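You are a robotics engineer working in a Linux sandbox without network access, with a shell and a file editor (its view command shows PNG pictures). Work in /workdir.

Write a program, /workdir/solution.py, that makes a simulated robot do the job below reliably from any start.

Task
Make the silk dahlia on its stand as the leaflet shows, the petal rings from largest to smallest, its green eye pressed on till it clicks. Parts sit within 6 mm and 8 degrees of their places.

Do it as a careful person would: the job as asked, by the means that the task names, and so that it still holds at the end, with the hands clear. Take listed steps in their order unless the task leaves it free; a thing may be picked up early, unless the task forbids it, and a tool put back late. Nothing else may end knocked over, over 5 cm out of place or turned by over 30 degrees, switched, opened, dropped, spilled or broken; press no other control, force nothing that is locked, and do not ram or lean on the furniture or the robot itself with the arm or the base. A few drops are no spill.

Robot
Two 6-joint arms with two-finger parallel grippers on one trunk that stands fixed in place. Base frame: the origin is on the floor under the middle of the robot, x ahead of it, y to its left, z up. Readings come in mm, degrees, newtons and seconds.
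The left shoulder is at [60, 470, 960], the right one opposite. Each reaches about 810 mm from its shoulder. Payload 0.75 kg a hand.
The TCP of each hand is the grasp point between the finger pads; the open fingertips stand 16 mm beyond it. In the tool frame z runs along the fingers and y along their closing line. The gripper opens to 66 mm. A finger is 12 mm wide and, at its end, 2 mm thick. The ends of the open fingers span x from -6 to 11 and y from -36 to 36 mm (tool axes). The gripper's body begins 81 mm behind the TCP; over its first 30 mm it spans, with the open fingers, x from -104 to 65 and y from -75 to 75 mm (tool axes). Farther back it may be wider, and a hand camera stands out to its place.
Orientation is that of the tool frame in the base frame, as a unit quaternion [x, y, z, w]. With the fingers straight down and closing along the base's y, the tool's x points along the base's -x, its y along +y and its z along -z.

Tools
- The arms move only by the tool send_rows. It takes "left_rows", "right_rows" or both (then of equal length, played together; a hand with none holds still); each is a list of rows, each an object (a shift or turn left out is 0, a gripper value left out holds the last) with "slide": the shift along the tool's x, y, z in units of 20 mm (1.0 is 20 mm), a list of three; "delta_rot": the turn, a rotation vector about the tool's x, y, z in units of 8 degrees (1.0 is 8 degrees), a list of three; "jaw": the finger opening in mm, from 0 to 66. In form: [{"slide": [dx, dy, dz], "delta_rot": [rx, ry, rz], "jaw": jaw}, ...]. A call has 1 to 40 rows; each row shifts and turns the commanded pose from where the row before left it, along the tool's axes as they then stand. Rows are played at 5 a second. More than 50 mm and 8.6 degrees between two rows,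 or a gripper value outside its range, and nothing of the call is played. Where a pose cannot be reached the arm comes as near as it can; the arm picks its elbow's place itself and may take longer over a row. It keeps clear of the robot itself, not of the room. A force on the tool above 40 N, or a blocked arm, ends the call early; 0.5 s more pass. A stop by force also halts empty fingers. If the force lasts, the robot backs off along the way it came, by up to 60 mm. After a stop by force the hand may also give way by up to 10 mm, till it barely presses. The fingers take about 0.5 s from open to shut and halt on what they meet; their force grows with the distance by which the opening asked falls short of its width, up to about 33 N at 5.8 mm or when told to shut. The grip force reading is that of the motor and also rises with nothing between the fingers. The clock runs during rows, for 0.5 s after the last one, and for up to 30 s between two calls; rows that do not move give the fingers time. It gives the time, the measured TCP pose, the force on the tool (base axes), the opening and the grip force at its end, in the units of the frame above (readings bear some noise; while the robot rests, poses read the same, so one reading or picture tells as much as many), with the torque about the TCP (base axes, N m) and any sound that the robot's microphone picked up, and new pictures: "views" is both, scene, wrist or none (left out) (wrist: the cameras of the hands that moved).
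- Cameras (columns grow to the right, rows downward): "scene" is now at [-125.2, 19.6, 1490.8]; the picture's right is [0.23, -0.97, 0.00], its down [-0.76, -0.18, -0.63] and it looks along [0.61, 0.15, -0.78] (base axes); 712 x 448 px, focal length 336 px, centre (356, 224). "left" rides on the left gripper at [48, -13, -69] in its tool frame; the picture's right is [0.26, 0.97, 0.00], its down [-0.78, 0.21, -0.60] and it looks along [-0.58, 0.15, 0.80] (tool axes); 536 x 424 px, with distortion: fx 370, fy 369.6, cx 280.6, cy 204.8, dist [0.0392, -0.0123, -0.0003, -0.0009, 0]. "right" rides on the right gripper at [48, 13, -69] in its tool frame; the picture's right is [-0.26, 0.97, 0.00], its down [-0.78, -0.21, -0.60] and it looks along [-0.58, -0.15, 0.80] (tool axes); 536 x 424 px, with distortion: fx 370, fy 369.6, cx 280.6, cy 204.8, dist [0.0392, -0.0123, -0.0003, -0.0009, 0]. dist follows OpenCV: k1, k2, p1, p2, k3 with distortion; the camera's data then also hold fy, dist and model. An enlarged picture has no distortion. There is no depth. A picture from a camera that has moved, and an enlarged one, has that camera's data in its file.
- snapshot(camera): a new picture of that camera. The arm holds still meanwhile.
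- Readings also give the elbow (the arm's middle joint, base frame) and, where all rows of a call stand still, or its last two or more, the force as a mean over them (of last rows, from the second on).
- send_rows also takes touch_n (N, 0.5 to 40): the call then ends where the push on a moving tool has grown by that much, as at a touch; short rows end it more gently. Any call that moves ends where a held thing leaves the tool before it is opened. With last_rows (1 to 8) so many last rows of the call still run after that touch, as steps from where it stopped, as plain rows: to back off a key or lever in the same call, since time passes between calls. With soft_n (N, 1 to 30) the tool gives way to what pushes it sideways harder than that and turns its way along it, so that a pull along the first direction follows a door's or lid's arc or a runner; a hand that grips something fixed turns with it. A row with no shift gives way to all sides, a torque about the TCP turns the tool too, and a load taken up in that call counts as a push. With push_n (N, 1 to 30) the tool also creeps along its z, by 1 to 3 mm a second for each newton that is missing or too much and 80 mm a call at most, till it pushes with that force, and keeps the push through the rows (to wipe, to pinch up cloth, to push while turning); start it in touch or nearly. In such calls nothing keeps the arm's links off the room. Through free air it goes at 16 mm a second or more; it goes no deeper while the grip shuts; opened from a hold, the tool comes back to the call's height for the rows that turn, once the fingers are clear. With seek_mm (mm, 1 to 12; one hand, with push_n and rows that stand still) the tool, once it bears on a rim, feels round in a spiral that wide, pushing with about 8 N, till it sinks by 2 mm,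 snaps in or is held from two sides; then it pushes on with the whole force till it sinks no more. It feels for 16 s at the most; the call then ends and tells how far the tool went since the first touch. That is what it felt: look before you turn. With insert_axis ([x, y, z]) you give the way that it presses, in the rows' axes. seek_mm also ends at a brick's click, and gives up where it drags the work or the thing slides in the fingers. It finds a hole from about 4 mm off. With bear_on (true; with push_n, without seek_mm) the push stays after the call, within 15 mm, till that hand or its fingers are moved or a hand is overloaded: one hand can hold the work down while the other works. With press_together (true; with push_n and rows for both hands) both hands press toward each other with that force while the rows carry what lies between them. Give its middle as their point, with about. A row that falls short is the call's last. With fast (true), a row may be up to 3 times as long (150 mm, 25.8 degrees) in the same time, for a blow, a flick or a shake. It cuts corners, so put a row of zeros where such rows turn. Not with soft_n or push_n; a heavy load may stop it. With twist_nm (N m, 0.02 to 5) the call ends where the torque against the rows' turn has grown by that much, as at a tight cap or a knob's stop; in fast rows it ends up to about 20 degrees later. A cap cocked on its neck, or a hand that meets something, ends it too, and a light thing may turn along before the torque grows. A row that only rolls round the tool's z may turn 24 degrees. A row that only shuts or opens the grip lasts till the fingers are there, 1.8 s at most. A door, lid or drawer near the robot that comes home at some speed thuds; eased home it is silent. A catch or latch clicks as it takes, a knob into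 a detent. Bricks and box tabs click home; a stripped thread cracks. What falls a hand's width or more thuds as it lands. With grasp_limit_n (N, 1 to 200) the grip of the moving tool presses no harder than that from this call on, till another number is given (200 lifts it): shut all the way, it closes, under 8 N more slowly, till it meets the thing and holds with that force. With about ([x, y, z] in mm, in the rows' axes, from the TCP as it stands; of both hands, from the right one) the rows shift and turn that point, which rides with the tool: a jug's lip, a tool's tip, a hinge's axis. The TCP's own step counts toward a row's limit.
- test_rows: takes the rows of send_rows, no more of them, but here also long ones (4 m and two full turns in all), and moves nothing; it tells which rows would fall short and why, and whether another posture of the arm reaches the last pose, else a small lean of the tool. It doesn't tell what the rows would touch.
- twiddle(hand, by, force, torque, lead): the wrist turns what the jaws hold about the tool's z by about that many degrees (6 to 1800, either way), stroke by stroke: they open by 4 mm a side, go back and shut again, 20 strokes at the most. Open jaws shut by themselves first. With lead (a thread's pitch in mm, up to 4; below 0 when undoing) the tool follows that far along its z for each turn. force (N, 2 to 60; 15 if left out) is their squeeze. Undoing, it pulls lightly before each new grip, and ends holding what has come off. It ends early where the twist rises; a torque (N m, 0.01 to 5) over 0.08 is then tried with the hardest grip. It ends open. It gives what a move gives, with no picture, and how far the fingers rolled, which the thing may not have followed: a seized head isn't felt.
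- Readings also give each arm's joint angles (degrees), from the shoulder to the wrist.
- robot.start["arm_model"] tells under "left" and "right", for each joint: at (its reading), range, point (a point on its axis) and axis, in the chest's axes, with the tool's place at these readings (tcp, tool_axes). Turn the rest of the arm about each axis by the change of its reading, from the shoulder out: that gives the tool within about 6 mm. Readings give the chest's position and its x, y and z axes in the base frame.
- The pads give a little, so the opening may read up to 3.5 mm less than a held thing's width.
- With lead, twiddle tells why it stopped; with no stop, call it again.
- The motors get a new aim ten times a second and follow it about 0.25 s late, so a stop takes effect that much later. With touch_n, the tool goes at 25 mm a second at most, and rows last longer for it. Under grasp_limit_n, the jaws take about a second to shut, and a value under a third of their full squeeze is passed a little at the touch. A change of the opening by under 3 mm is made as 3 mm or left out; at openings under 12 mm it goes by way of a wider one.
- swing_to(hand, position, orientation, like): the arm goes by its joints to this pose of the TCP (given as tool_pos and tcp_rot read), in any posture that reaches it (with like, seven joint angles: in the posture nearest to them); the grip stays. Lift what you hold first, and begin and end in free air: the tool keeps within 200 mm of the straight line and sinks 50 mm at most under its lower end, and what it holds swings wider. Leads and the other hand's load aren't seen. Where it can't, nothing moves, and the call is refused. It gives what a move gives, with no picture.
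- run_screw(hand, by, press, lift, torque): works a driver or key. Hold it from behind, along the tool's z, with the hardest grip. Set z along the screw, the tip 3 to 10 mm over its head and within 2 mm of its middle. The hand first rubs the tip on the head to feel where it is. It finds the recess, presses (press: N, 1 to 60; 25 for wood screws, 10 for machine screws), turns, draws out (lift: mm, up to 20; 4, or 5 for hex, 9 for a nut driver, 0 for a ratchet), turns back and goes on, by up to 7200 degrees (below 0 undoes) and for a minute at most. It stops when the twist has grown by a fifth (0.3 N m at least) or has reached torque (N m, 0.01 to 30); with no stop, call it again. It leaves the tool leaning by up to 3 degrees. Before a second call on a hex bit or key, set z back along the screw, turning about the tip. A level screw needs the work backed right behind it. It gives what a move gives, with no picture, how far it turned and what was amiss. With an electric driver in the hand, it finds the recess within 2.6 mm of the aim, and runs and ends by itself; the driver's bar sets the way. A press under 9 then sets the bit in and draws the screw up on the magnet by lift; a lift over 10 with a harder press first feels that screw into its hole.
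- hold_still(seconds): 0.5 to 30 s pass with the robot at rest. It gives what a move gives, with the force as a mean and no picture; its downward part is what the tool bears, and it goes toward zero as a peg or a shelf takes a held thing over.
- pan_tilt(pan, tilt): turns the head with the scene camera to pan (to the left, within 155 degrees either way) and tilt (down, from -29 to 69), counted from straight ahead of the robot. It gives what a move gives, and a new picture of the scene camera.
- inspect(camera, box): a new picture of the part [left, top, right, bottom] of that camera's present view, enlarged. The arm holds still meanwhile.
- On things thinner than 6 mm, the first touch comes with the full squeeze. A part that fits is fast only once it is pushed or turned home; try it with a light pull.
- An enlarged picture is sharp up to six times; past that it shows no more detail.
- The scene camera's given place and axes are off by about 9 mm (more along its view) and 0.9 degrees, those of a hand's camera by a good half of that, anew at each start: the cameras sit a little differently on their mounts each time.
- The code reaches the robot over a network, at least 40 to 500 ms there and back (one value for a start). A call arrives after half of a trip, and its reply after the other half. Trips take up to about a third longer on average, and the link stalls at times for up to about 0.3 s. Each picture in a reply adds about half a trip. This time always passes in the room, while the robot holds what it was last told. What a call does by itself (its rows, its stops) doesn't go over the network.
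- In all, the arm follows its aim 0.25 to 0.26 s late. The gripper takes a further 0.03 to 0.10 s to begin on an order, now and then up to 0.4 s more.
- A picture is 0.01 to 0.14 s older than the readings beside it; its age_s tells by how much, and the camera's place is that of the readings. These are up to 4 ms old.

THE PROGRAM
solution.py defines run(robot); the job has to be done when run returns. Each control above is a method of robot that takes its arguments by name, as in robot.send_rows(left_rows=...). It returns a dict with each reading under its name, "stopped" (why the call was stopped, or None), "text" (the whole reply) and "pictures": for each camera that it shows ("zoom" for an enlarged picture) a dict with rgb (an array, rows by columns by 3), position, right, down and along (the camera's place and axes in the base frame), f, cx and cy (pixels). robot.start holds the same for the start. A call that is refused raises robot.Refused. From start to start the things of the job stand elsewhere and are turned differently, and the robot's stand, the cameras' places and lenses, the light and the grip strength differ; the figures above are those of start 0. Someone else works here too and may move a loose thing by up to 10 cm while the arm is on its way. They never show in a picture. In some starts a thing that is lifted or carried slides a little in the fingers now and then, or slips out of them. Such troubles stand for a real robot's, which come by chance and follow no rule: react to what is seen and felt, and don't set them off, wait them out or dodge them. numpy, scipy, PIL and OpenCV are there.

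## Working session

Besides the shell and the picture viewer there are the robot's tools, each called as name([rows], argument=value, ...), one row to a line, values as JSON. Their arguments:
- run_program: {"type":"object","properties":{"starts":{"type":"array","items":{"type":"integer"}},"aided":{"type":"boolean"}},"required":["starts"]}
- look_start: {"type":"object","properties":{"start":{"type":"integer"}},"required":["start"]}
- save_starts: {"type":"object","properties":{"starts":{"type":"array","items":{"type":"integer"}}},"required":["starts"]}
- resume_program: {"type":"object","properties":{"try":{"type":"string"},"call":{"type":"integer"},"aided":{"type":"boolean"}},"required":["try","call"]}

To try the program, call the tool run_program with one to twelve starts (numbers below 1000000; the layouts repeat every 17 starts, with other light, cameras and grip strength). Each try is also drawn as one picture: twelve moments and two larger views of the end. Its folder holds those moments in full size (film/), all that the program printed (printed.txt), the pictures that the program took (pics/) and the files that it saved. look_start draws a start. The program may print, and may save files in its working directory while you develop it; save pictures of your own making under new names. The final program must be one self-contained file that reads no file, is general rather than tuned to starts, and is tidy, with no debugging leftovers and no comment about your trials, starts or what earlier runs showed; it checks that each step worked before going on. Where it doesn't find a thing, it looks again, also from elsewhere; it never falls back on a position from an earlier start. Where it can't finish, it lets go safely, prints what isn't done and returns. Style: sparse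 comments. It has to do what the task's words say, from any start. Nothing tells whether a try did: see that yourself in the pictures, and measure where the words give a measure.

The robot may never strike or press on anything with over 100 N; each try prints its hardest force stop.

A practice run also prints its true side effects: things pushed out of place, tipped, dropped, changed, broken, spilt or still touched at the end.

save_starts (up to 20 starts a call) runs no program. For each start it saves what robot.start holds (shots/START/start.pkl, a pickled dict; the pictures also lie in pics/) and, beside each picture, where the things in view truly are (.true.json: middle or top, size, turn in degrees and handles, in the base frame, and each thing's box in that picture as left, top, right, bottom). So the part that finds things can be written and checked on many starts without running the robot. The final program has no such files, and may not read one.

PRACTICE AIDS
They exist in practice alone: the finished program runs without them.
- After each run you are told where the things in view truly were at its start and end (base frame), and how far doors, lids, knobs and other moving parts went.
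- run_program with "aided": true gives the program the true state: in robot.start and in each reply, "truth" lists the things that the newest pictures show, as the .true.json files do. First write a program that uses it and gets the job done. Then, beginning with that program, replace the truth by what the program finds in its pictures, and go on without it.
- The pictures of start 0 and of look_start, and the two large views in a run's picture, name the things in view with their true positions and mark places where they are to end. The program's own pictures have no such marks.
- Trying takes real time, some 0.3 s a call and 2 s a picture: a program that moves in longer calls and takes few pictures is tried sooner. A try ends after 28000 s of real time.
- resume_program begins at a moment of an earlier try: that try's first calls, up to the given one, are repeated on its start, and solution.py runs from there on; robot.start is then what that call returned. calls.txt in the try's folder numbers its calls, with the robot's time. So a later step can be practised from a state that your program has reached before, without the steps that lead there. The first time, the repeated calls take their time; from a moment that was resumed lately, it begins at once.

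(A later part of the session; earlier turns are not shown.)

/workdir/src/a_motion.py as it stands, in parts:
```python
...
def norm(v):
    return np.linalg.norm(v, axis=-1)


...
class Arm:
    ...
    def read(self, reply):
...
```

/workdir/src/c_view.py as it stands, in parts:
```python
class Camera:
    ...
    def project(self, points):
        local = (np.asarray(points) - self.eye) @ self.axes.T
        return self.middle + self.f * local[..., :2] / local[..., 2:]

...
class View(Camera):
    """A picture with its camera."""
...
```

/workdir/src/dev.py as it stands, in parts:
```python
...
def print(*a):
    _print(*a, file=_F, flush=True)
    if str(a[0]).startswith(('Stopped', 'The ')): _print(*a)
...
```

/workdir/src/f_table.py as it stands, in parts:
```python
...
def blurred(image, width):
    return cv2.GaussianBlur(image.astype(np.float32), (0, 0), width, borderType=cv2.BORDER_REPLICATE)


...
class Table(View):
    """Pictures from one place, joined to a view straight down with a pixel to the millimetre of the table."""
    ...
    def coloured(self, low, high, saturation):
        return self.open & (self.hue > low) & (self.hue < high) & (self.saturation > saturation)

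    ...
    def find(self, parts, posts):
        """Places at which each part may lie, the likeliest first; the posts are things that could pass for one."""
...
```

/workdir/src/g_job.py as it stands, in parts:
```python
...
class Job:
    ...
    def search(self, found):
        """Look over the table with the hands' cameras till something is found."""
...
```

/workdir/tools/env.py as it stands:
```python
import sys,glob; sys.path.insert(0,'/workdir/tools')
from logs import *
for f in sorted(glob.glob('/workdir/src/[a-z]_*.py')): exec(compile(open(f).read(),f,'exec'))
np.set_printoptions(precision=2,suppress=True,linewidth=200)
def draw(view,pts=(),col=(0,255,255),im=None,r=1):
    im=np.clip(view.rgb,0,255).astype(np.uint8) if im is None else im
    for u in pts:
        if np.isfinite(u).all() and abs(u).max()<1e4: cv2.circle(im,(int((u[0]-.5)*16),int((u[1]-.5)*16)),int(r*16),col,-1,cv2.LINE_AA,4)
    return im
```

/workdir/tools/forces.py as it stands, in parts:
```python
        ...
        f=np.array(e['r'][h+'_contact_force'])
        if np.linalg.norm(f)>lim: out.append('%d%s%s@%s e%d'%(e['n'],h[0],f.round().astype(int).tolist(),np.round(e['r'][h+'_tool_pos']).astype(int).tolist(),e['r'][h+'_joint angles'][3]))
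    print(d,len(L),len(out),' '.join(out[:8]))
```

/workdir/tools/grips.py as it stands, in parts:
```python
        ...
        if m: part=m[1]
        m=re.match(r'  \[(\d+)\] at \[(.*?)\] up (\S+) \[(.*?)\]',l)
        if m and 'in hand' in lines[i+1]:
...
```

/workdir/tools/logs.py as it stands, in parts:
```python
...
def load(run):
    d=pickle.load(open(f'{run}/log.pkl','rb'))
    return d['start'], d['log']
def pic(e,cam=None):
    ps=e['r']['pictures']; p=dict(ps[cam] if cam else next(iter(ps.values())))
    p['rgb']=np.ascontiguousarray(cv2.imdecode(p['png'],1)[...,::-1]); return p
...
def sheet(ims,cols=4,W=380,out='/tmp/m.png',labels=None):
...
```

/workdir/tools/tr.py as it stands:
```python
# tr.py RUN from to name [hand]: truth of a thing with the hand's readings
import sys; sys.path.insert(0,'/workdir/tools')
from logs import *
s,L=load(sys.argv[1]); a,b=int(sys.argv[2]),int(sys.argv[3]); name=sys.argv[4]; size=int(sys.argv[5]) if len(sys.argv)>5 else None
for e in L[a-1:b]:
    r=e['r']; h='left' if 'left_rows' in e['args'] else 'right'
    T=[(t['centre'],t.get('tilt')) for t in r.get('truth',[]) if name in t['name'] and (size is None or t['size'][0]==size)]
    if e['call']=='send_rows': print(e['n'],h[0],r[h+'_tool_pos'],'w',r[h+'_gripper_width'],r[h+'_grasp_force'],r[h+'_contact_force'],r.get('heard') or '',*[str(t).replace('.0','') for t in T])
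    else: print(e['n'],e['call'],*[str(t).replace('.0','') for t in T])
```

View /workdir/runs/051_start110/film.png

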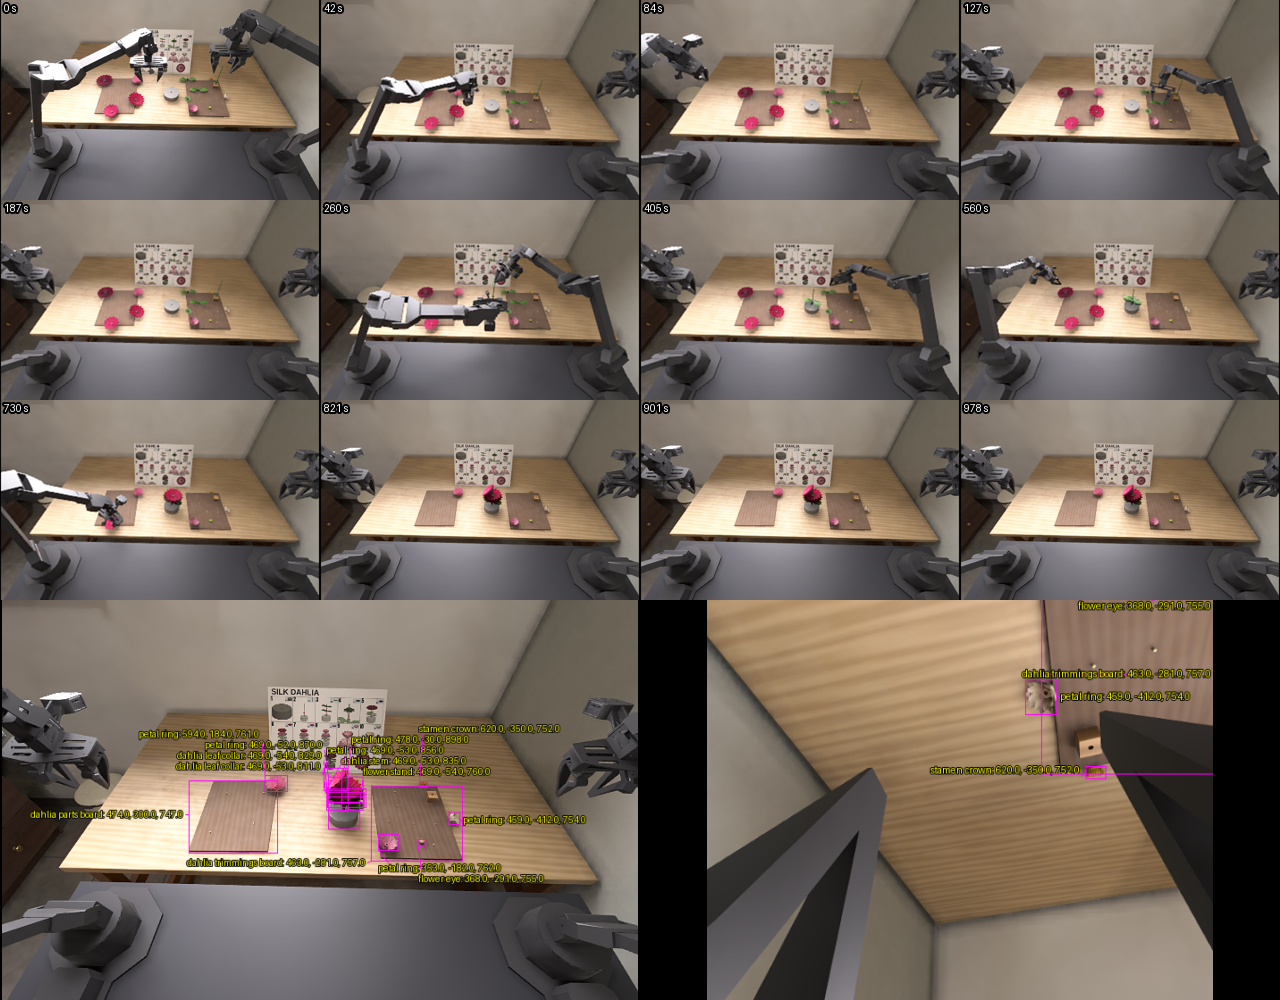

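```bash
cd /workdir; python3 tools/tr.py runs/051_start110 455 462 ring 96 | cut -c1-150;  grep -A9 "put_on \['96" runs/051_start110/notes.txt | cut -c1-150; echo; python3 tools/tr.py runs/051_start118 426 432 ring 124 | cut -c1-150; grep -A9 "put_on \['124" runs/051_start118/notes.txt | cut -c1-150; echo; grep -A22 "put_on \['82" runs/051_start119/notes.txt | cut -c1-150; echo;  grep -A12 "put_on \['second" runs/051_start120/notes.txt | cut -c1-150; python3 - <<'EOF'
import sys; sys.path.insert(0,'/workdir/tools')
from logs import *
s,L=load('runs/051_start120')
for e in L[236:256]:
    r=e['r']
    if e['call']=='send_rows':
        h='left' if 'left_rows' in e['args'] else 'right'
        print(e['n'],h,len(e['args'][h+'_rows']),r[h+'_tool_pos'],r[h+'_joint angles'],r[h+'_contact_force'],r['text'][:r['text'].find('\nt:')][:300].replace('\n',' ') if ('reach' in r['text'] or r['stopped']) else '')
EOF
```

```text
455 inspect ([329, 309, 761], 1)
456 l [338.1, 305.1, 795.8] w 13.0 15.5 [1.5, -0.8, -2.1]  ([329, 309, 789], 1)
457 inspect ([329, 309, 789], 1)
458 l [465.0, 10.7, 985.7] w 12.2 14.7 [0.1, -0.5, 0.8]  ([474, 13, 975], 15)
459 l [459.9, -55.7, 999.8] w 0.0 3.3 [-0.7, 0.4, 1.7]  ([478, -30, 898], 47)
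460 l [459.9, -55.8, 999.8] w 0.0 3.6 [-0.2, -0.5, 0.0]  ([478, -30, 898], 47)
461 l [459.9, -55.7, 995.6] w 22.1 0.0 [4.0, -6.2, 0.8]  ([478, -30, 898], 47)
462 l [460.7, -54.0, 1041.4] w 22.1 0.0 [-4.6, 6.1, -2.8]  ([478, -30, 898], 47)
== put_on ['96 mm ring']
  [441]    view [-10.95  -8.8    3.34] tilt 2 6 mark 1.00
  [444]    view [-11.18  -8.96   3.17] tilt 1 66 mark 1.00
  [453] at [-0.6  -0.41 -1.06] up 0.6 [-1.1  0.8  2.1] tilt 0 lean 33
  [455] in hand [ 1.72 -0.26 13.6 ] moved 1.0 turned 0.1 lean 33.2 side 0.0 seen 33.3 -1.5 mark 0.80 13.0
  [455]    covered 3.9 reached 5.4
  [457] in hand [ 1.81 -0.29 13.43] moved 0.2 turned 0.0 lean 33.2 side 0.0 seen 32.9 -1.6 mark 0.85 13.0
  [459] STOP stopped in row 9 (left hand): the held thing left the tool; the commanded pose is now the measured one
  [459] TROUBLE stopped in row 9 (left hand): the held thing left the tool; the commanded pose is now the measured one
  [477] SURVEY 96 mm ring None None

426 l [521.9, 423.5, 769.4] w 12.5 11.7 [-1.3, 0.7, 3.8]  ([517, 416, 754], 0)
427 inspect ([517, 416, 754], 0)
428 l [519.2, 425.3, 793.1] w 12.5 12.5 [2.5, 0.0, -1.9]  ([514, 418, 778], 1)
429 inspect ([513, 418, 778], 1)
430 l [549.4, 268.6, 936.3] w 0.0 26.4 [3.4, -1.0, -0.1]  ([554, 270, 760], 15)
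431 l [548.9, 268.7, 936.4] w 0.0 26.1 [-3.0, 0.0, -0.8]  ([554, 270, 760], 15)
432 l [548.6, 268.8, 936.4] w 22.1 0.1 [-2.3, 1.5, -0.7]  ([554, 270, 760], 15)
== put_on ['124 mm ring']
  [413]    view [-9.27  6.64  2.12] tilt 0 7 mark 1.00
  [416]    view [-10.23   7.07   1.17] tilt 1 60 mark 1.00
  [425] at [ 0.05  0.15 -0.63] up 0.5 [-3.   0.3  1.1] tilt 0 lean 38
  [427] in hand [ 1.25  0.2  13.01] moved 1.0 turned 0.3 lean 38.0 side 0.0 seen 37.6 -0.3 mark 0.86 12.5
  [427]    covered 3.7 reached 4.9
  [429] in hand [ 1.23  0.19 13.05] moved 0.1 turned 0.0 lean 38.0 side 0.0 seen 37.7 -0.4 mark 0.90 12.5
  [430] STOP stopped in row 34 (left hand): the held thing left the tool; the commanded pose is now the measured one
  [430] TROUBLE stopped in row 34 (left hand): the held thing left the tool; the commanded pose is now the measured one
  [445] SURVEY 124 mm ring None None

== put_on ['82 mm ring']
  [497]    view [-3.73 -2.74 -1.41] tilt 0 26 mark 1.00
  [500]    view [-3.79 -2.51 -1.44] tilt 0 81 mark 1.00
  [509] at [ 0.93 -0.44  0.34] up 0.2 [-3.6  2.2  1.8] tilt 0 lean 33
  [511] in hand [-0.89  0.18 13.58] moved 0.1 turned 0.1 lean 33.2 side 0.0 seen 32.7 0.3 mark 0.84 12.5
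  [511]    covered 5.0 reached 5.1
  [513] in hand [-0.86  0.17 13.54] moved 0.1 turned 0.0 lean 33.2 side 0.0 seen 33.1 0.5 mark 0.78 12.5
  [513] TROUBLE the 82 mm ring has to be taken anew
  [515] set down 82 mm ring [775.5  450.5  745.92] tilt 11
  [543] NOTE stand moved [-27.18  -1.07   0.  ] [-0.25  0.61 -0.  ]
  [547]    view [10.55  0.27 -9.95] tilt 0 28 mark 1.00
  [550]    view [ 10.25   0.3  -10.25] tilt 0 70 mark 1.00
  [551] TROUBLE a place is out of the left hand's reach
  [571]    view [ 10.34   0.35 -10.2 ] tilt 1 30 mark 1.00
  [574]    view [ 10.44   0.55 -10.04] tilt 0 71 mark 1.00
  [575] TROUBLE a place is out of the left hand's reach
  [595] NOTE stand moved [-26.8   -0.41   0.  ] [-0.43  1.02 -0.  ]
  [599]    view [ 10.57   0.16 -10.24] tilt 0 30 mark 1.00
  [602]    view [ 10.2    0.27 -10.46] tilt 0 76 mark 1.00
  [603] TROUBLE a place is out of the left hand's reach
  [623]    view [ 10.37   0.26 -10.29] tilt 0 31 mark 1.00
  [626]    view [ 10.41   0.26 -10.24] tilt 0 79 mark 1.00
  [627] TROUBLE a place is out of the left hand's reach

== put_on ['second leaf collar']
  [240]    view [6.98 0.34 3.02] tilt 2 14 mark 0.87
  [243]    view [7.26 0.12 3.2 ] tilt 1 7 mark 0.93
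  [244] STOP stopped in row 18 (right hand): the arm was blocked; the commanded pose is now the measured one
  [248] TROUBLE the second leaf collar is not where it was seen
  [255] TROUBLE the arm fell short of a pose
  [262] TROUBLE the arm fell short of a pose
  [269] TROUBLE the arm fell short of a pose
  [276] TROUBLE the arm fell short of a pose
  [283] TROUBLE the arm fell short of a pose
  [290] TROUBLE the arm fell short of a pose
  [293] TROUBLE the arm fell short of a pose
Stopped, as the arm fell short of a pose. Not in place: second leaf collar, calyx, 124 mm ring, 110 mm ring, 96 mm ring, 82 mm ring, 62 mm ring, 48 mm
238 right 15 [586.9, -242.6, 902.4] [30.0, 70.9, 0.0, 2.1, -21.2, 111.7, -97.5] [6.3, 2.6, 3.1] 
241 right 13 [602.2, -271.9, 911.6] [29.5, 71.3, 0.0, 1.8, -30.3, 110.7, -92.9] [3.2, 1.6, 2.0] 
244 right 18 [610.2, -308.2, 949.1] [17.5, 65.2, 0.0, 2.0, -3.4, 113.0, -70.5] [4.3, 0.9, 1.7] t: 427.4 left_tool_pos: [262.5, 473.3, 1089.7] left_tcp_rot: [-0.011, 0.996, -0.002, 0.085] left_contact_force: [-0.7, -0.1, -0.1] left_mean force: [0.29, 0.04, 0.09] left_wrist_torque: [-0.03, 0.01, -0.01] left_gripper_width: 60.2 left_grasp_force: 0.0 left_joint angles: [-1.3, -35.9, 0.0, 116.5, 0
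245 right 15 [612.5, -312.2, 983.0] [18.0, 61.0, 0.0, 3.7, -6.4, 111.9, -64.8] [-3.3, -1.8, -3.4] t: 428.5 left_tool_pos: [262.5, 473.3, 1089.7] left_tcp_rot: [-0.011, 0.996, -0.002, 0.085] left_contact_force: [-0.3, 0.5, -0.4] left_wrist_torque: [0.04, 0.0, 0.03] left_gripper_width: 60.2 left_grasp_force: 0.0 left_joint angles: [-1.3, -35.9, 0.0, 116.5, 0.3, 89.5, -0.1] left_elbow: [-67.0, 467.
246 right 31 [608.9, -317.7, 1030.5] [17.9, 56.9, 0.0, 2.4, -7.6, 112.6, -61.6] [-2.9, -0.7, -4.3] t: 429.7 left_tool_pos: [262.5, 473.3, 1089.7] left_tcp_rot: [-0.011, 0.996, -0.002, 0.085] left_contact_force: [-0.4, -0.8, 0.1] left_wrist_torque: [0.01, 0.02, -0.01] left_gripper_width: 60.2 left_grasp_force: 0.0 left_joint angles: [-1.3, -35.9, 0.0, 116.5, 0.3, 89.5, -0.1] left_elbow: [-67.0, 46
247 right 25 [587.7, -336.5, 1110.1] [14.8, 48.4, 0.0, 2.5, -1.9, 115.3, -81.7] [4.2, 1.2, 4.0] t: 431.9 left_tool_pos: [262.5, 473.3, 1089.7] left_tcp_rot: [-0.011, 0.996, -0.002, 0.085] left_contact_force: [0.9, -0.5, 0.4] left_wrist_torque: [0.0, -0.02, -0.03] left_gripper_width: 60.2 left_grasp_force: 0.1 left_joint angles: [-1.3, -35.9, 0.0, 116.5, 0.3, 89.5, -0.1] left_elbow: [-67.0, 467
248 right 22 [582.0, -345.0, 1142.0] [15.0, 45.1, 0.0, 2.4, -4.5, 114.6, -83.0] [2.9, 0.6, 4.0] t: 433.1 left_tool_pos: [262.5, 473.3, 1089.7] left_tcp_rot: [-0.011, 0.996, -0.002, 0.085] left_contact_force: [0.4, 0.2, 0.1] left_wrist_torque: [0.01, 0.01, 0.03] left_gripper_width: 60.2 left_grasp_force: 0.0 left_joint angles: [-1.3, -35.9, 0.0, 116.5, 0.3, 89.5, -0.1] left_elbow: [-67.0, 467.0
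249 left 2 [262.5, 473.3, 1089.7] [-1.3, -35.9, 0.0, 116.5, 0.3, 89.5, -0.1] [0.0, -0.1, 0.0] 
250 left 2 [262.5, 473.3, 1089.7] [-1.3, -35.9, 0.0, 116.5, 0.3, 89.5, -0.1] [-0.2, 0.5, 0.2] 
251 left 6 [264.5, 473.4, 1120.7] [-1.3, -33.8, 0.0, 109.2, 0.3, 95.5, -0.1] [-2.4, -0.4, -2.8] 
252 right 2 [581.8, -345.1, 1143.8] [15.0, 45.2, 0.0, 1.9, -4.6, 114.8, -83.0] [3.0, 0.6, 3.8] 
253 right 2 [581.8, -345.0, 1143.8] [15.0, 45.2, 0.0, 1.9, -4.6, 114.8, -83.0] [3.5, 0.9, 3.4] 
254 right 7 [535.6, -364.0, 1220.9] [14.9, 35.6, 0.0, 2.9, -6.5, 118.6, -81.2] [3.3, 0.9, 5.4] 
255 right 16 [529.1, -370.0, 1227.4] [14.3, 34.5, 0.0, 3.2, -6.3, 119.4, -77.3] [-1.9, 1.3, -4.4] t: 442.1 left_tool_pos: [264.4, 473.6, 1121.6] left_tcp_rot: [-0.01, 0.997, -0.002, 0.079] left_contact_force: [-0.9, -0.4, -2.0] left_wrist_torque: [-0.01, -0.09, 0.04] left_gripper_width: 60.2 left_grasp_force: 0.0 left_joint angles: [-1.3, -33.8, 0.0, 109.0, 0.3, 95.7, -0.1] left_elbow: [-57.1, 4
256 left 2 [264.5, 473.6, 1121.7] [-1.3, -33.8, 0.0, 109.0, 0.3, 95.7, -0.1] [-2.4, -0.2, -1.5] 
```

```bash
cd /workdir; cat tools/drops.py; cat tools/jumps.py | head -30
```

```text
exec(open('/workdir/tools/env.py').read())
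import re,os
tot=0
for run in sorted(glob.glob('runs/0*')):
    if run<'runs/'+sys.argv[1] or not os.path.exists(run+'/log.pkl'): continue
    tot+=1
    txt=open(run+'/notes.txt').read() if os.path.exists(run+'/notes.txt') else open(run+'/printed.txt').read()
    if not re.search('left the tool|thud|not in the fingers',txt): continue
    s,L=load(run)
    for i,e in enumerate(L):
        if 'left the tool' in str(e['r'].get('stopped')) or 'thud' in str(e['r'].get('heard')):
            h='left' if 'left_rows' in e['args'] else 'right'
            cur=re.findall(r"== (.*)",txt[:txt.find('[%d]'%e['n'])])[-1:]
            key=lambda t:(t['name'],t['size'][0])
            before={key(t):t for k in range(max(i-6,0),i) for t in L[k]['r'].get('truth',[])}
            after={key(t):t for k in range(i+25 if i+25<len(L) else len(L)-1,i,-1) for t in L[k]['r'].get('truth',[])}
            ch=[(k,before[k]['centre'],after[k]['centre'],after[k].get('tilt')) for k in after if k in before and norm(np.subtract(after[k]['centre'],before[k]['centre']))>15 and ('collar' not in k[0] or 'collar' in str(cur))]
            print(run[5:],e['n'],cur,len(e['args'].get(h+'_rows',[])),e['r'][h+'_tool_pos'],str(ch).replace('.0',''))
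print(tot)
# things that jump between two sightings while no hand holds them
import sys; sys.path.insert(0,'/workdir/tools')
from logs import *
for d in sorted(sum([glob.glob('runs/'+a+'*') for a in sys.argv[1:]],[])):
    try: s,L=load(d)
    except Exception: continue
    last={}
    for i,e in enumerate(L):
        T=e['r'].get('truth',[])
        for t in T:
            key=(t['name'],round(max(t['size'])/4)) if 'ring' in t['name'] else (t['name'],)
            if 'collar' in t['name']: continue
            c=np.array(t['centre'])
            if key in last and c[2]<770 and last[key][0][2]<770 and np.linalg.norm(c-last[key][0])>20 and e['n']-last[key][1]<12:
                r=next(x['r'] for x in L[i::-1] if 'left_tool_pos' in x['r'])
                print(d,key,last[key][1],e['n'],'t',r['t'],last[key][0],'->',c,'hand dist',[int(np.linalg.norm(r[h+'_tool_pos']-last[key][0])) for h in ('left','right')])
            last[key]=c,e['n']
```

```bash
cd /workdir; cat > /tmp/q2.py <<'EOF'
import glob,re
n=0
for d in sorted(glob.glob('runs/0[3-5]*')):
    try: T=open(d+'/notes.txt').read().split('\n')
    except Exception: continue
    cur='';cov=None;ev=[];k=0;hist=[]
    for l in T:
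        if l.startswith('=='): cur=l[3:].replace('put_on ','').strip("[]'"); cov=None
        m=re.search(r'covered (\S+)',l)
        if m: cov=m.group(1); first=True; k+=1; continue
        m=re.search(r'\] in hand.*moved (\S+) turned (\S+)',l)
        if m and cov and float(m.group(1))>0.9 and 'eye' not in cur and 'crown' not in cur and not cur.startswith(('62','48')): ev.append('%s:%s'%(cur.split()[0],m.group(1)))
        if 'STOP' in l and 'left the tool' in l: ev.append('**DROP %s cov %s**'%(cur,cov)); cov=None
        if 'TROUBLE' in l: cov=None
    if k>3: 
        n+=1
        if ev: print(d[5:],k,*ev)
print(n)
EOF
python3 /tmp/q2.py
```

```text
045_start70 7 **DROP 110 mm ring cov 5.0**
046_start88 8 calyx:2.2
046_start90 8 second:4.5 second:4.5 second:2.8
046_start91 7 **DROP stamen crown cov None**
046_start93 8 110:1.3
046_start94 8 110:2.6
050_start111 8 second:1.6 **DROP stamen crown cov None**
050_start113 8 110:1.6
050_start114 8 110:1.3
050_start116 7 82:1.2 **DROP 82 mm ring cov 4.5**
051_start110 6 **DROP 96 mm ring cov 3.9**
051_start118 4 calyx:3.9 **DROP 124 mm ring cov 3.7**
35
```

```bash
cd /workdir; cat tools/env.py; cat > /tmp/q3.py <<'EOF'
exec(open('/workdir/tools/env.py').read())
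ims=[];lab=[]
for run in sorted(glob.glob('runs/051*')+glob.glob('runs/050*'))[4:]:
    s,L=load(run)
    tiles=[]
    for e in L:
        if e['tag']=='survey' and e['call']=='inspect': tiles.append(View(pic(e)))
        elif tiles: break
    T=Table(tiles)
    bare = T.coloured(30, 45, 0.1) & (np.abs(T.value - blurred(T.value, 5)) < 0.15 * T.value)
    b=blurred(bare,1.5)>0.5
    im=np.clip(T.rgb,0,255).astype(np.uint8); im[~b]=(im[~b]*0.5+[0,0,120]).astype(np.uint8)
    ims.append(im[::-1,::-1].copy()); lab.append(run[5:])
sheet(ims,3,460,labels=lab)
EOF
python3 /tmp/q3.py
```

```text
import sys,glob; sys.path.insert(0,'/workdir/tools')
from logs import *
for f in sorted(glob.glob('/workdir/src/[a-z]_*.py')): exec(compile(open(f).read(),f,'exec'))
np.set_printoptions(precision=2,suppress=True,linewidth=200)
def draw(view,pts=(),col=(0,255,255),im=None,r=1):
    im=np.clip(view.rgb,0,255).astype(np.uint8) if im is None else im
    for u in pts:
        if np.isfinite(u).all() and abs(u).max()<1e4: cv2.circle(im,(int((u[0]-.5)*16),int((u[1]-.5)*16)),int(r*16),col,-1,cv2.LINE_AA,4)
    return im
```

View /tmp/m.png

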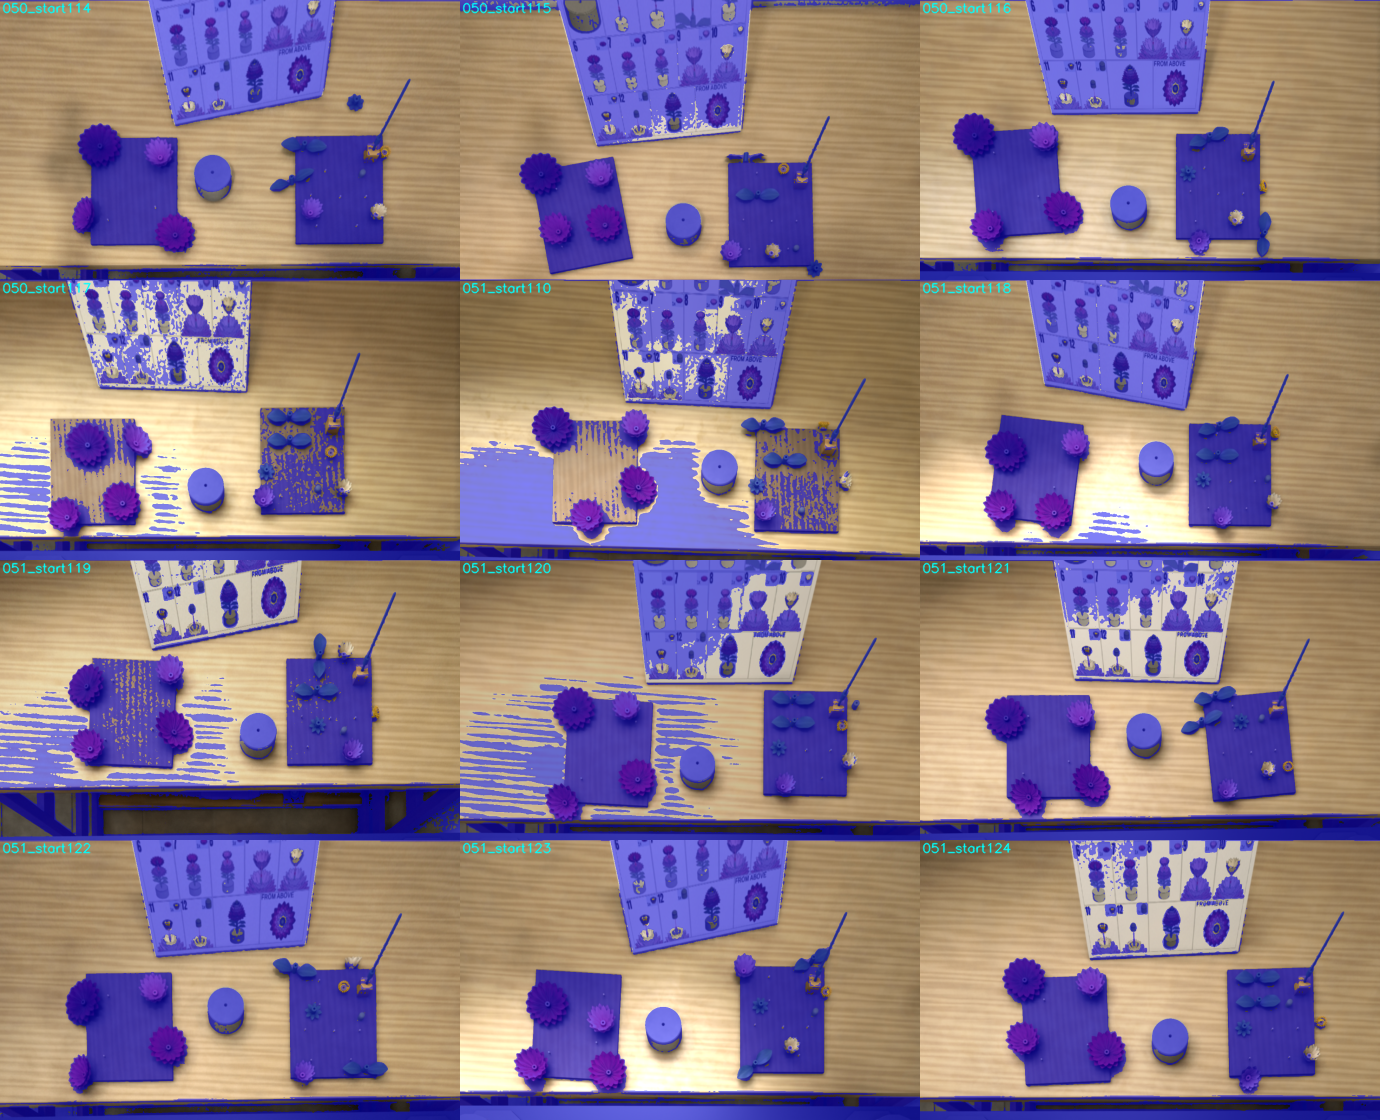

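```bash
cd /workdir; cat > /tmp/q3.py <<'EOF'
exec(open('/workdir/tools/env.py').read())
ims=[];lab=[]
for run in sorted(glob.glob('runs/051*')+glob.glob('runs/050*'))[4:]:
    s,L=load(run)
    tiles=[]
    for e in L:
        if e['tag']=='survey' and e['call']=='inspect': tiles.append(View(pic(e)))
        elif tiles: break
    T=Table(tiles)
    light = blurred(T.rgb[...,1], 5)
    bare = T.coloured(30, 64, 0.08) & (np.abs(T.rgb[...,1] - light) < 0.15 * light) & (light > 0.75 * ndimage.grey_closing(light, (1,331)))
    b=blurred(bare,1.5)>0.5
    im=np.clip(T.rgb,0,255).astype(np.uint8); im[~b]=(im[~b]*0.5+[0,0,120]).astype(np.uint8)
    ims.append(im[::-1,::-1].copy()); lab.append(run[5:])
sheet(ims,4,340,labels=lab)
EOF
python3 /tmp/q3.py;  python3 - <<'EOF'
import sys; sys.path.insert(0,'/workdir/tools')
from logs import *
s,L=load('runs/051_start120')
for e in L[226:244]:
    r=e['r']
    if e['call']=='send_rows':
        h='left' if 'left_rows' in e['args'] else 'right'
        print(e['n'],h,len(e['args'][h+'_rows']),r[h+'_tool_pos'],r[h+'_joint angles'],r[h+'_contact_force'])
print(L[244]['r']['text'][-500:])
import glob
for d in sorted(glob.glob('runs/04[6-9]*')+glob.glob('runs/05*')):
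    s,L=load(d)
    m=[(e['r'][h+'_joint angles'][3],e['n'],h[0]) for e in L if e['call']=='send_rows' for h in ('left','right')]
    lo=[x for x in m if x[0]<14]
    if lo: print(d[5:],len(lo),min(lo),end=' | ')
EOF
```

```text
227 right 3 [401.9, -28.9, 914.2] [44.1, 44.0, 0.0, 53.1, 23.6, 82.5, 89.4] [3.6, 4.1, 1.1]
228 right 3 [402.7, -28.1, 912.2] [44.1, 44.0, 0.0, 53.4, 23.6, 81.8, 89.3] [3.1, 3.6, 1.7]
230 right 2 [402.5, -28.0, 912.2] [44.1, 44.0, 0.0, 53.5, 23.6, 81.8, 89.3] [-1.3, -1.3, -1.3]
231 right 9 [402.1, -29.1, 986.4] [44.1, 43.2, 0.0, 40.7, 23.3, 94.1, 94.1] [-7.1, -7.6, -3.0]
232 right 11 [445.5, -56.7, 888.5] [30.2, 53.6, 0.0, 53.6, 55.0, 86.6, 73.5] [0.6, -0.5, 0.8]
235 right 40 [390.3, -15.4, 1001.2] [66.2, 64.3, 0.0, 1.3, -41.1, 114.9, -97.0] [0.1, -0.5, 0.9]
236 right 1 [390.3, -15.3, 1001.0] [66.2, 64.3, 0.0, 1.3, -41.1, 114.9, -97.0] [-0.7, 0.3, 1.4]
238 right 15 [586.9, -242.6, 902.4] [30.0, 70.9, 0.0, 2.1, -21.2, 111.7, -97.5] [6.3, 2.6, 3.1]
241 right 13 [602.2, -271.9, 911.6] [29.5, 71.3, 0.0, 1.8, -30.3, 110.7, -92.9] [3.2, 1.6, 2.0]
244 right 18 [610.2, -308.2, 949.1] [17.5, 65.2, 0.0, 2.0, -3.4, 113.0, -70.5] [4.3, 0.9, 1.7]
gripper_width: 60.2
right_grasp_force: 0.0
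right_joint angles: [18.0, 61.0, 0.0, 3.7, -6.4, 111.9, -64.8]
right_elbow: [337.3, -380.0, 1053.1]
right hand out of reach, approached as far as the arm can: row 2 (row 2: joint 3 at its end (1 is at the shoulder); short by 4.0 mm and 3.0 degrees)
right joints allow a turn about the tool's z of: [240.0, -110.0]
chest position: [-0.1, -0.1, 960.1]
chest axes: [[1.0, 0.0, 0.0], [0.0, 1.0, 0.0], [0.0, 0.0, 1.0]]
head pan, tilt: [0.1, 50.1]
stops so far: 1Traceback (most recent call last):
  File "<stdin>", line 12, in <module>
  File "/workdir/tools/logs.py", line 3, in load
    d=pickle.load(open(f'{run}/log.pkl','rb'))
                  ~~~~^^^^^^^^^^^^^^^^^^^^^^^
FileNotFoundError: [Errno 2] No such file or directory: 'runs/046_start85/log.pkl'
```

View /tmp/m.png

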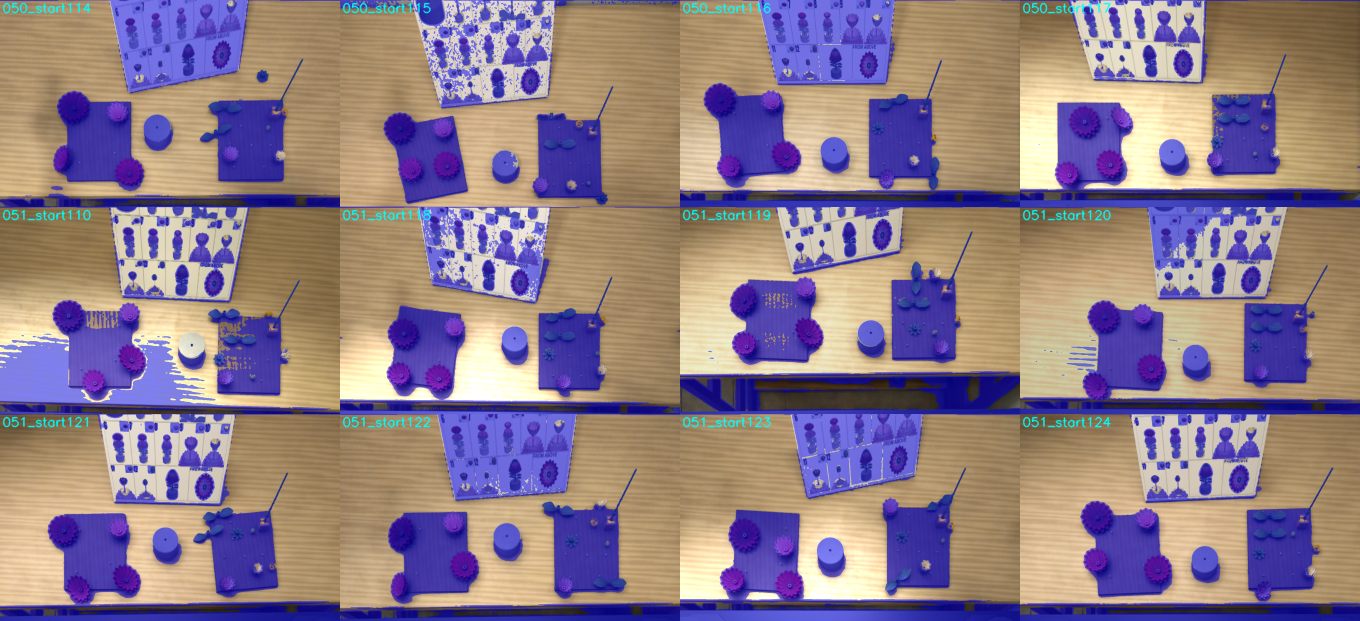

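```bash
cd /workdir; python3 - <<'EOF'
exec(open('/workdir/tools/env.py').read())
s,L=load('runs/051_start110')
T=Table([View(pic(e)) for e in L[:14] if e['tag']=='survey' and e['call']=='inspect'])
for p in ([350,500,740],[350,50,740],[300,100,740],[330,600,740]):
    c,r=T.project(np.array(p,float)).astype(int); print(T.rgb[r,c],T.hue[r,c],T.saturation[r,c])
for d in sorted(glob.glob('runs/04[3-9]*')+glob.glob('runs/05*')):
    try: s,L=load(d)
    except Exception: continue
    m=[(e['r'][h+'_joint angles'][3],e['n'],h[0]) for e in L if e['call']=='send_rows' for h in ('left','right')]
    lo=[x for x in m if x[0]<14]
    if lo: print(d[5:],len(lo),min(lo),end=' | ')
EOF
```

```text
[254.6  274.2  224.24] 83.53473 0.18219197
[254.91 274.59 229.91] 86.43378 0.16273557
[255.   274.56 232.27] 87.750626 0.15403637
[254.88 274.51 223.44] 83.07001 0.18603745
051_start120 61 (1.3, 235, 'r') | 
```

```bash
cd /workdir; cat > /tmp/q4.py <<'EOF'
exec(open('/workdir/tools/env.py').read())
import re
run='runs/051_start122'
s,L=load(run); txt=open(run+'/notes.txt').read()
ims=[];lab=[]
for name in ('124 mm','110 mm','96 mm','82 mm'):
    sec=txt[txt.find("put_on ['"+name):]
    n=int(re.search(r'\[(\d+)\] at ',sec).group(1))
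    k=[e for e in L[n-20:n+3] if e['call']=='inspect']
    for e in (k[-4],k[-2],k[-1]): ims.append(pic(e)['rgb']); lab.append(f"{name} {e['n']}")
sheet(ims,3,430,labels=lab)
for d in sorted(glob.glob('runs/04[3-9]*')+glob.glob('runs/05*')):
    try: T=open(d+'/notes.txt').read().split('\n')
    except Exception: continue
    prev=None
    for l in T:
        if l.startswith('==') or 'TROUBLE' in l or 'MISS' in l: prev=None; cur=l if l.startswith('==') else cur
        m=re.search(r'\] in hand \[(.*?)\] moved (\S+) turned (\S+) lean (\S+)',l)
        if m:
            p=np.array(m.group(1).split(),float)
            if prev is not None and norm(p-prev)>1.1 and 'eye' not in cur: print(d[5:],cur[12:24],p-prev,'turn',m.group(3),'lean',m.group(4))
            prev=p
EOF
python3 /tmp/q4.py
```

```text
043_start69 124 mm ring' [1.46 0.   0.41] turn 0.0 lean 37.5
043_start69 48 mm ring'] [1.22 0.21 1.77] turn 4.5 lean 43.1
044_start62 48 mm ring'] [1.94 0.12 2.78] turn 5.7 lean 47.9
044_start68 62 mm ring'] [-1.23  1.19  0.6 ] turn 3.0 lean 37.9
045_start78 stamen crown [-1.36 -0.07  1.57] turn 0.5 lean 39.5
046_start88 calyx'] [-1.16  0.02  1.89] turn 0.5 lean 36.9
046_start88 stamen crown [-1.29  0.09  1.03] turn 1.1 lean 39.2
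046_start90 second leaf  [ 2.06  0.61 -3.91] turn 9.6 lean 43.1
046_start90 second leaf  [-2.16 -0.61  3.96] turn 9.4 lean 39.1
046_start90 second leaf  [ 1.23  0.4  -2.46] turn 5.0 lean 44.1
046_start91 48 mm ring'] [ 2.24 -0.02  3.75] turn 4.0 lean 49.5
046_start93 110 mm ring' [-0.61  0.01  1.12] turn 0.0 lean 38.4
046_start94 110 mm ring' [-1.45  0.03  2.17] turn 0.0 lean 38.7
046_start96 62 mm ring'] [1.93 0.16 4.26] turn 8.1 lean 52.4
046_start96 62 mm ring'] [0.44 0.31 1.67] turn 1.5 lean 50.9
049_start107 stamen crown [-0.68 -0.1   1.2 ] turn 0.0 lean 32.3
050_start111 second leaf  [0.19 0.02 1.58] turn 1.0 lean 36.7
050_start113 110 mm ring' [1.15 0.01 1.08] turn 0.0 lean 40.2
050_start114 110 mm ring' [1.02 0.01 0.87] turn 0.0 lean 38.4
050_start114 stamen crown [-0.54  0.04  1.46] turn 0.0 lean 38.7
050_start116 82 mm ring'] [ 0.41 -0.02  1.18] turn 0.0 lean 27.9
051_start118 calyx'] [-2.1  -0.06  3.31] turn 1.0 lean 39.2
051_start121 48 mm ring'] [ 5.01 -0.6   1.9 ] turn 2.2 lean 37.3
```

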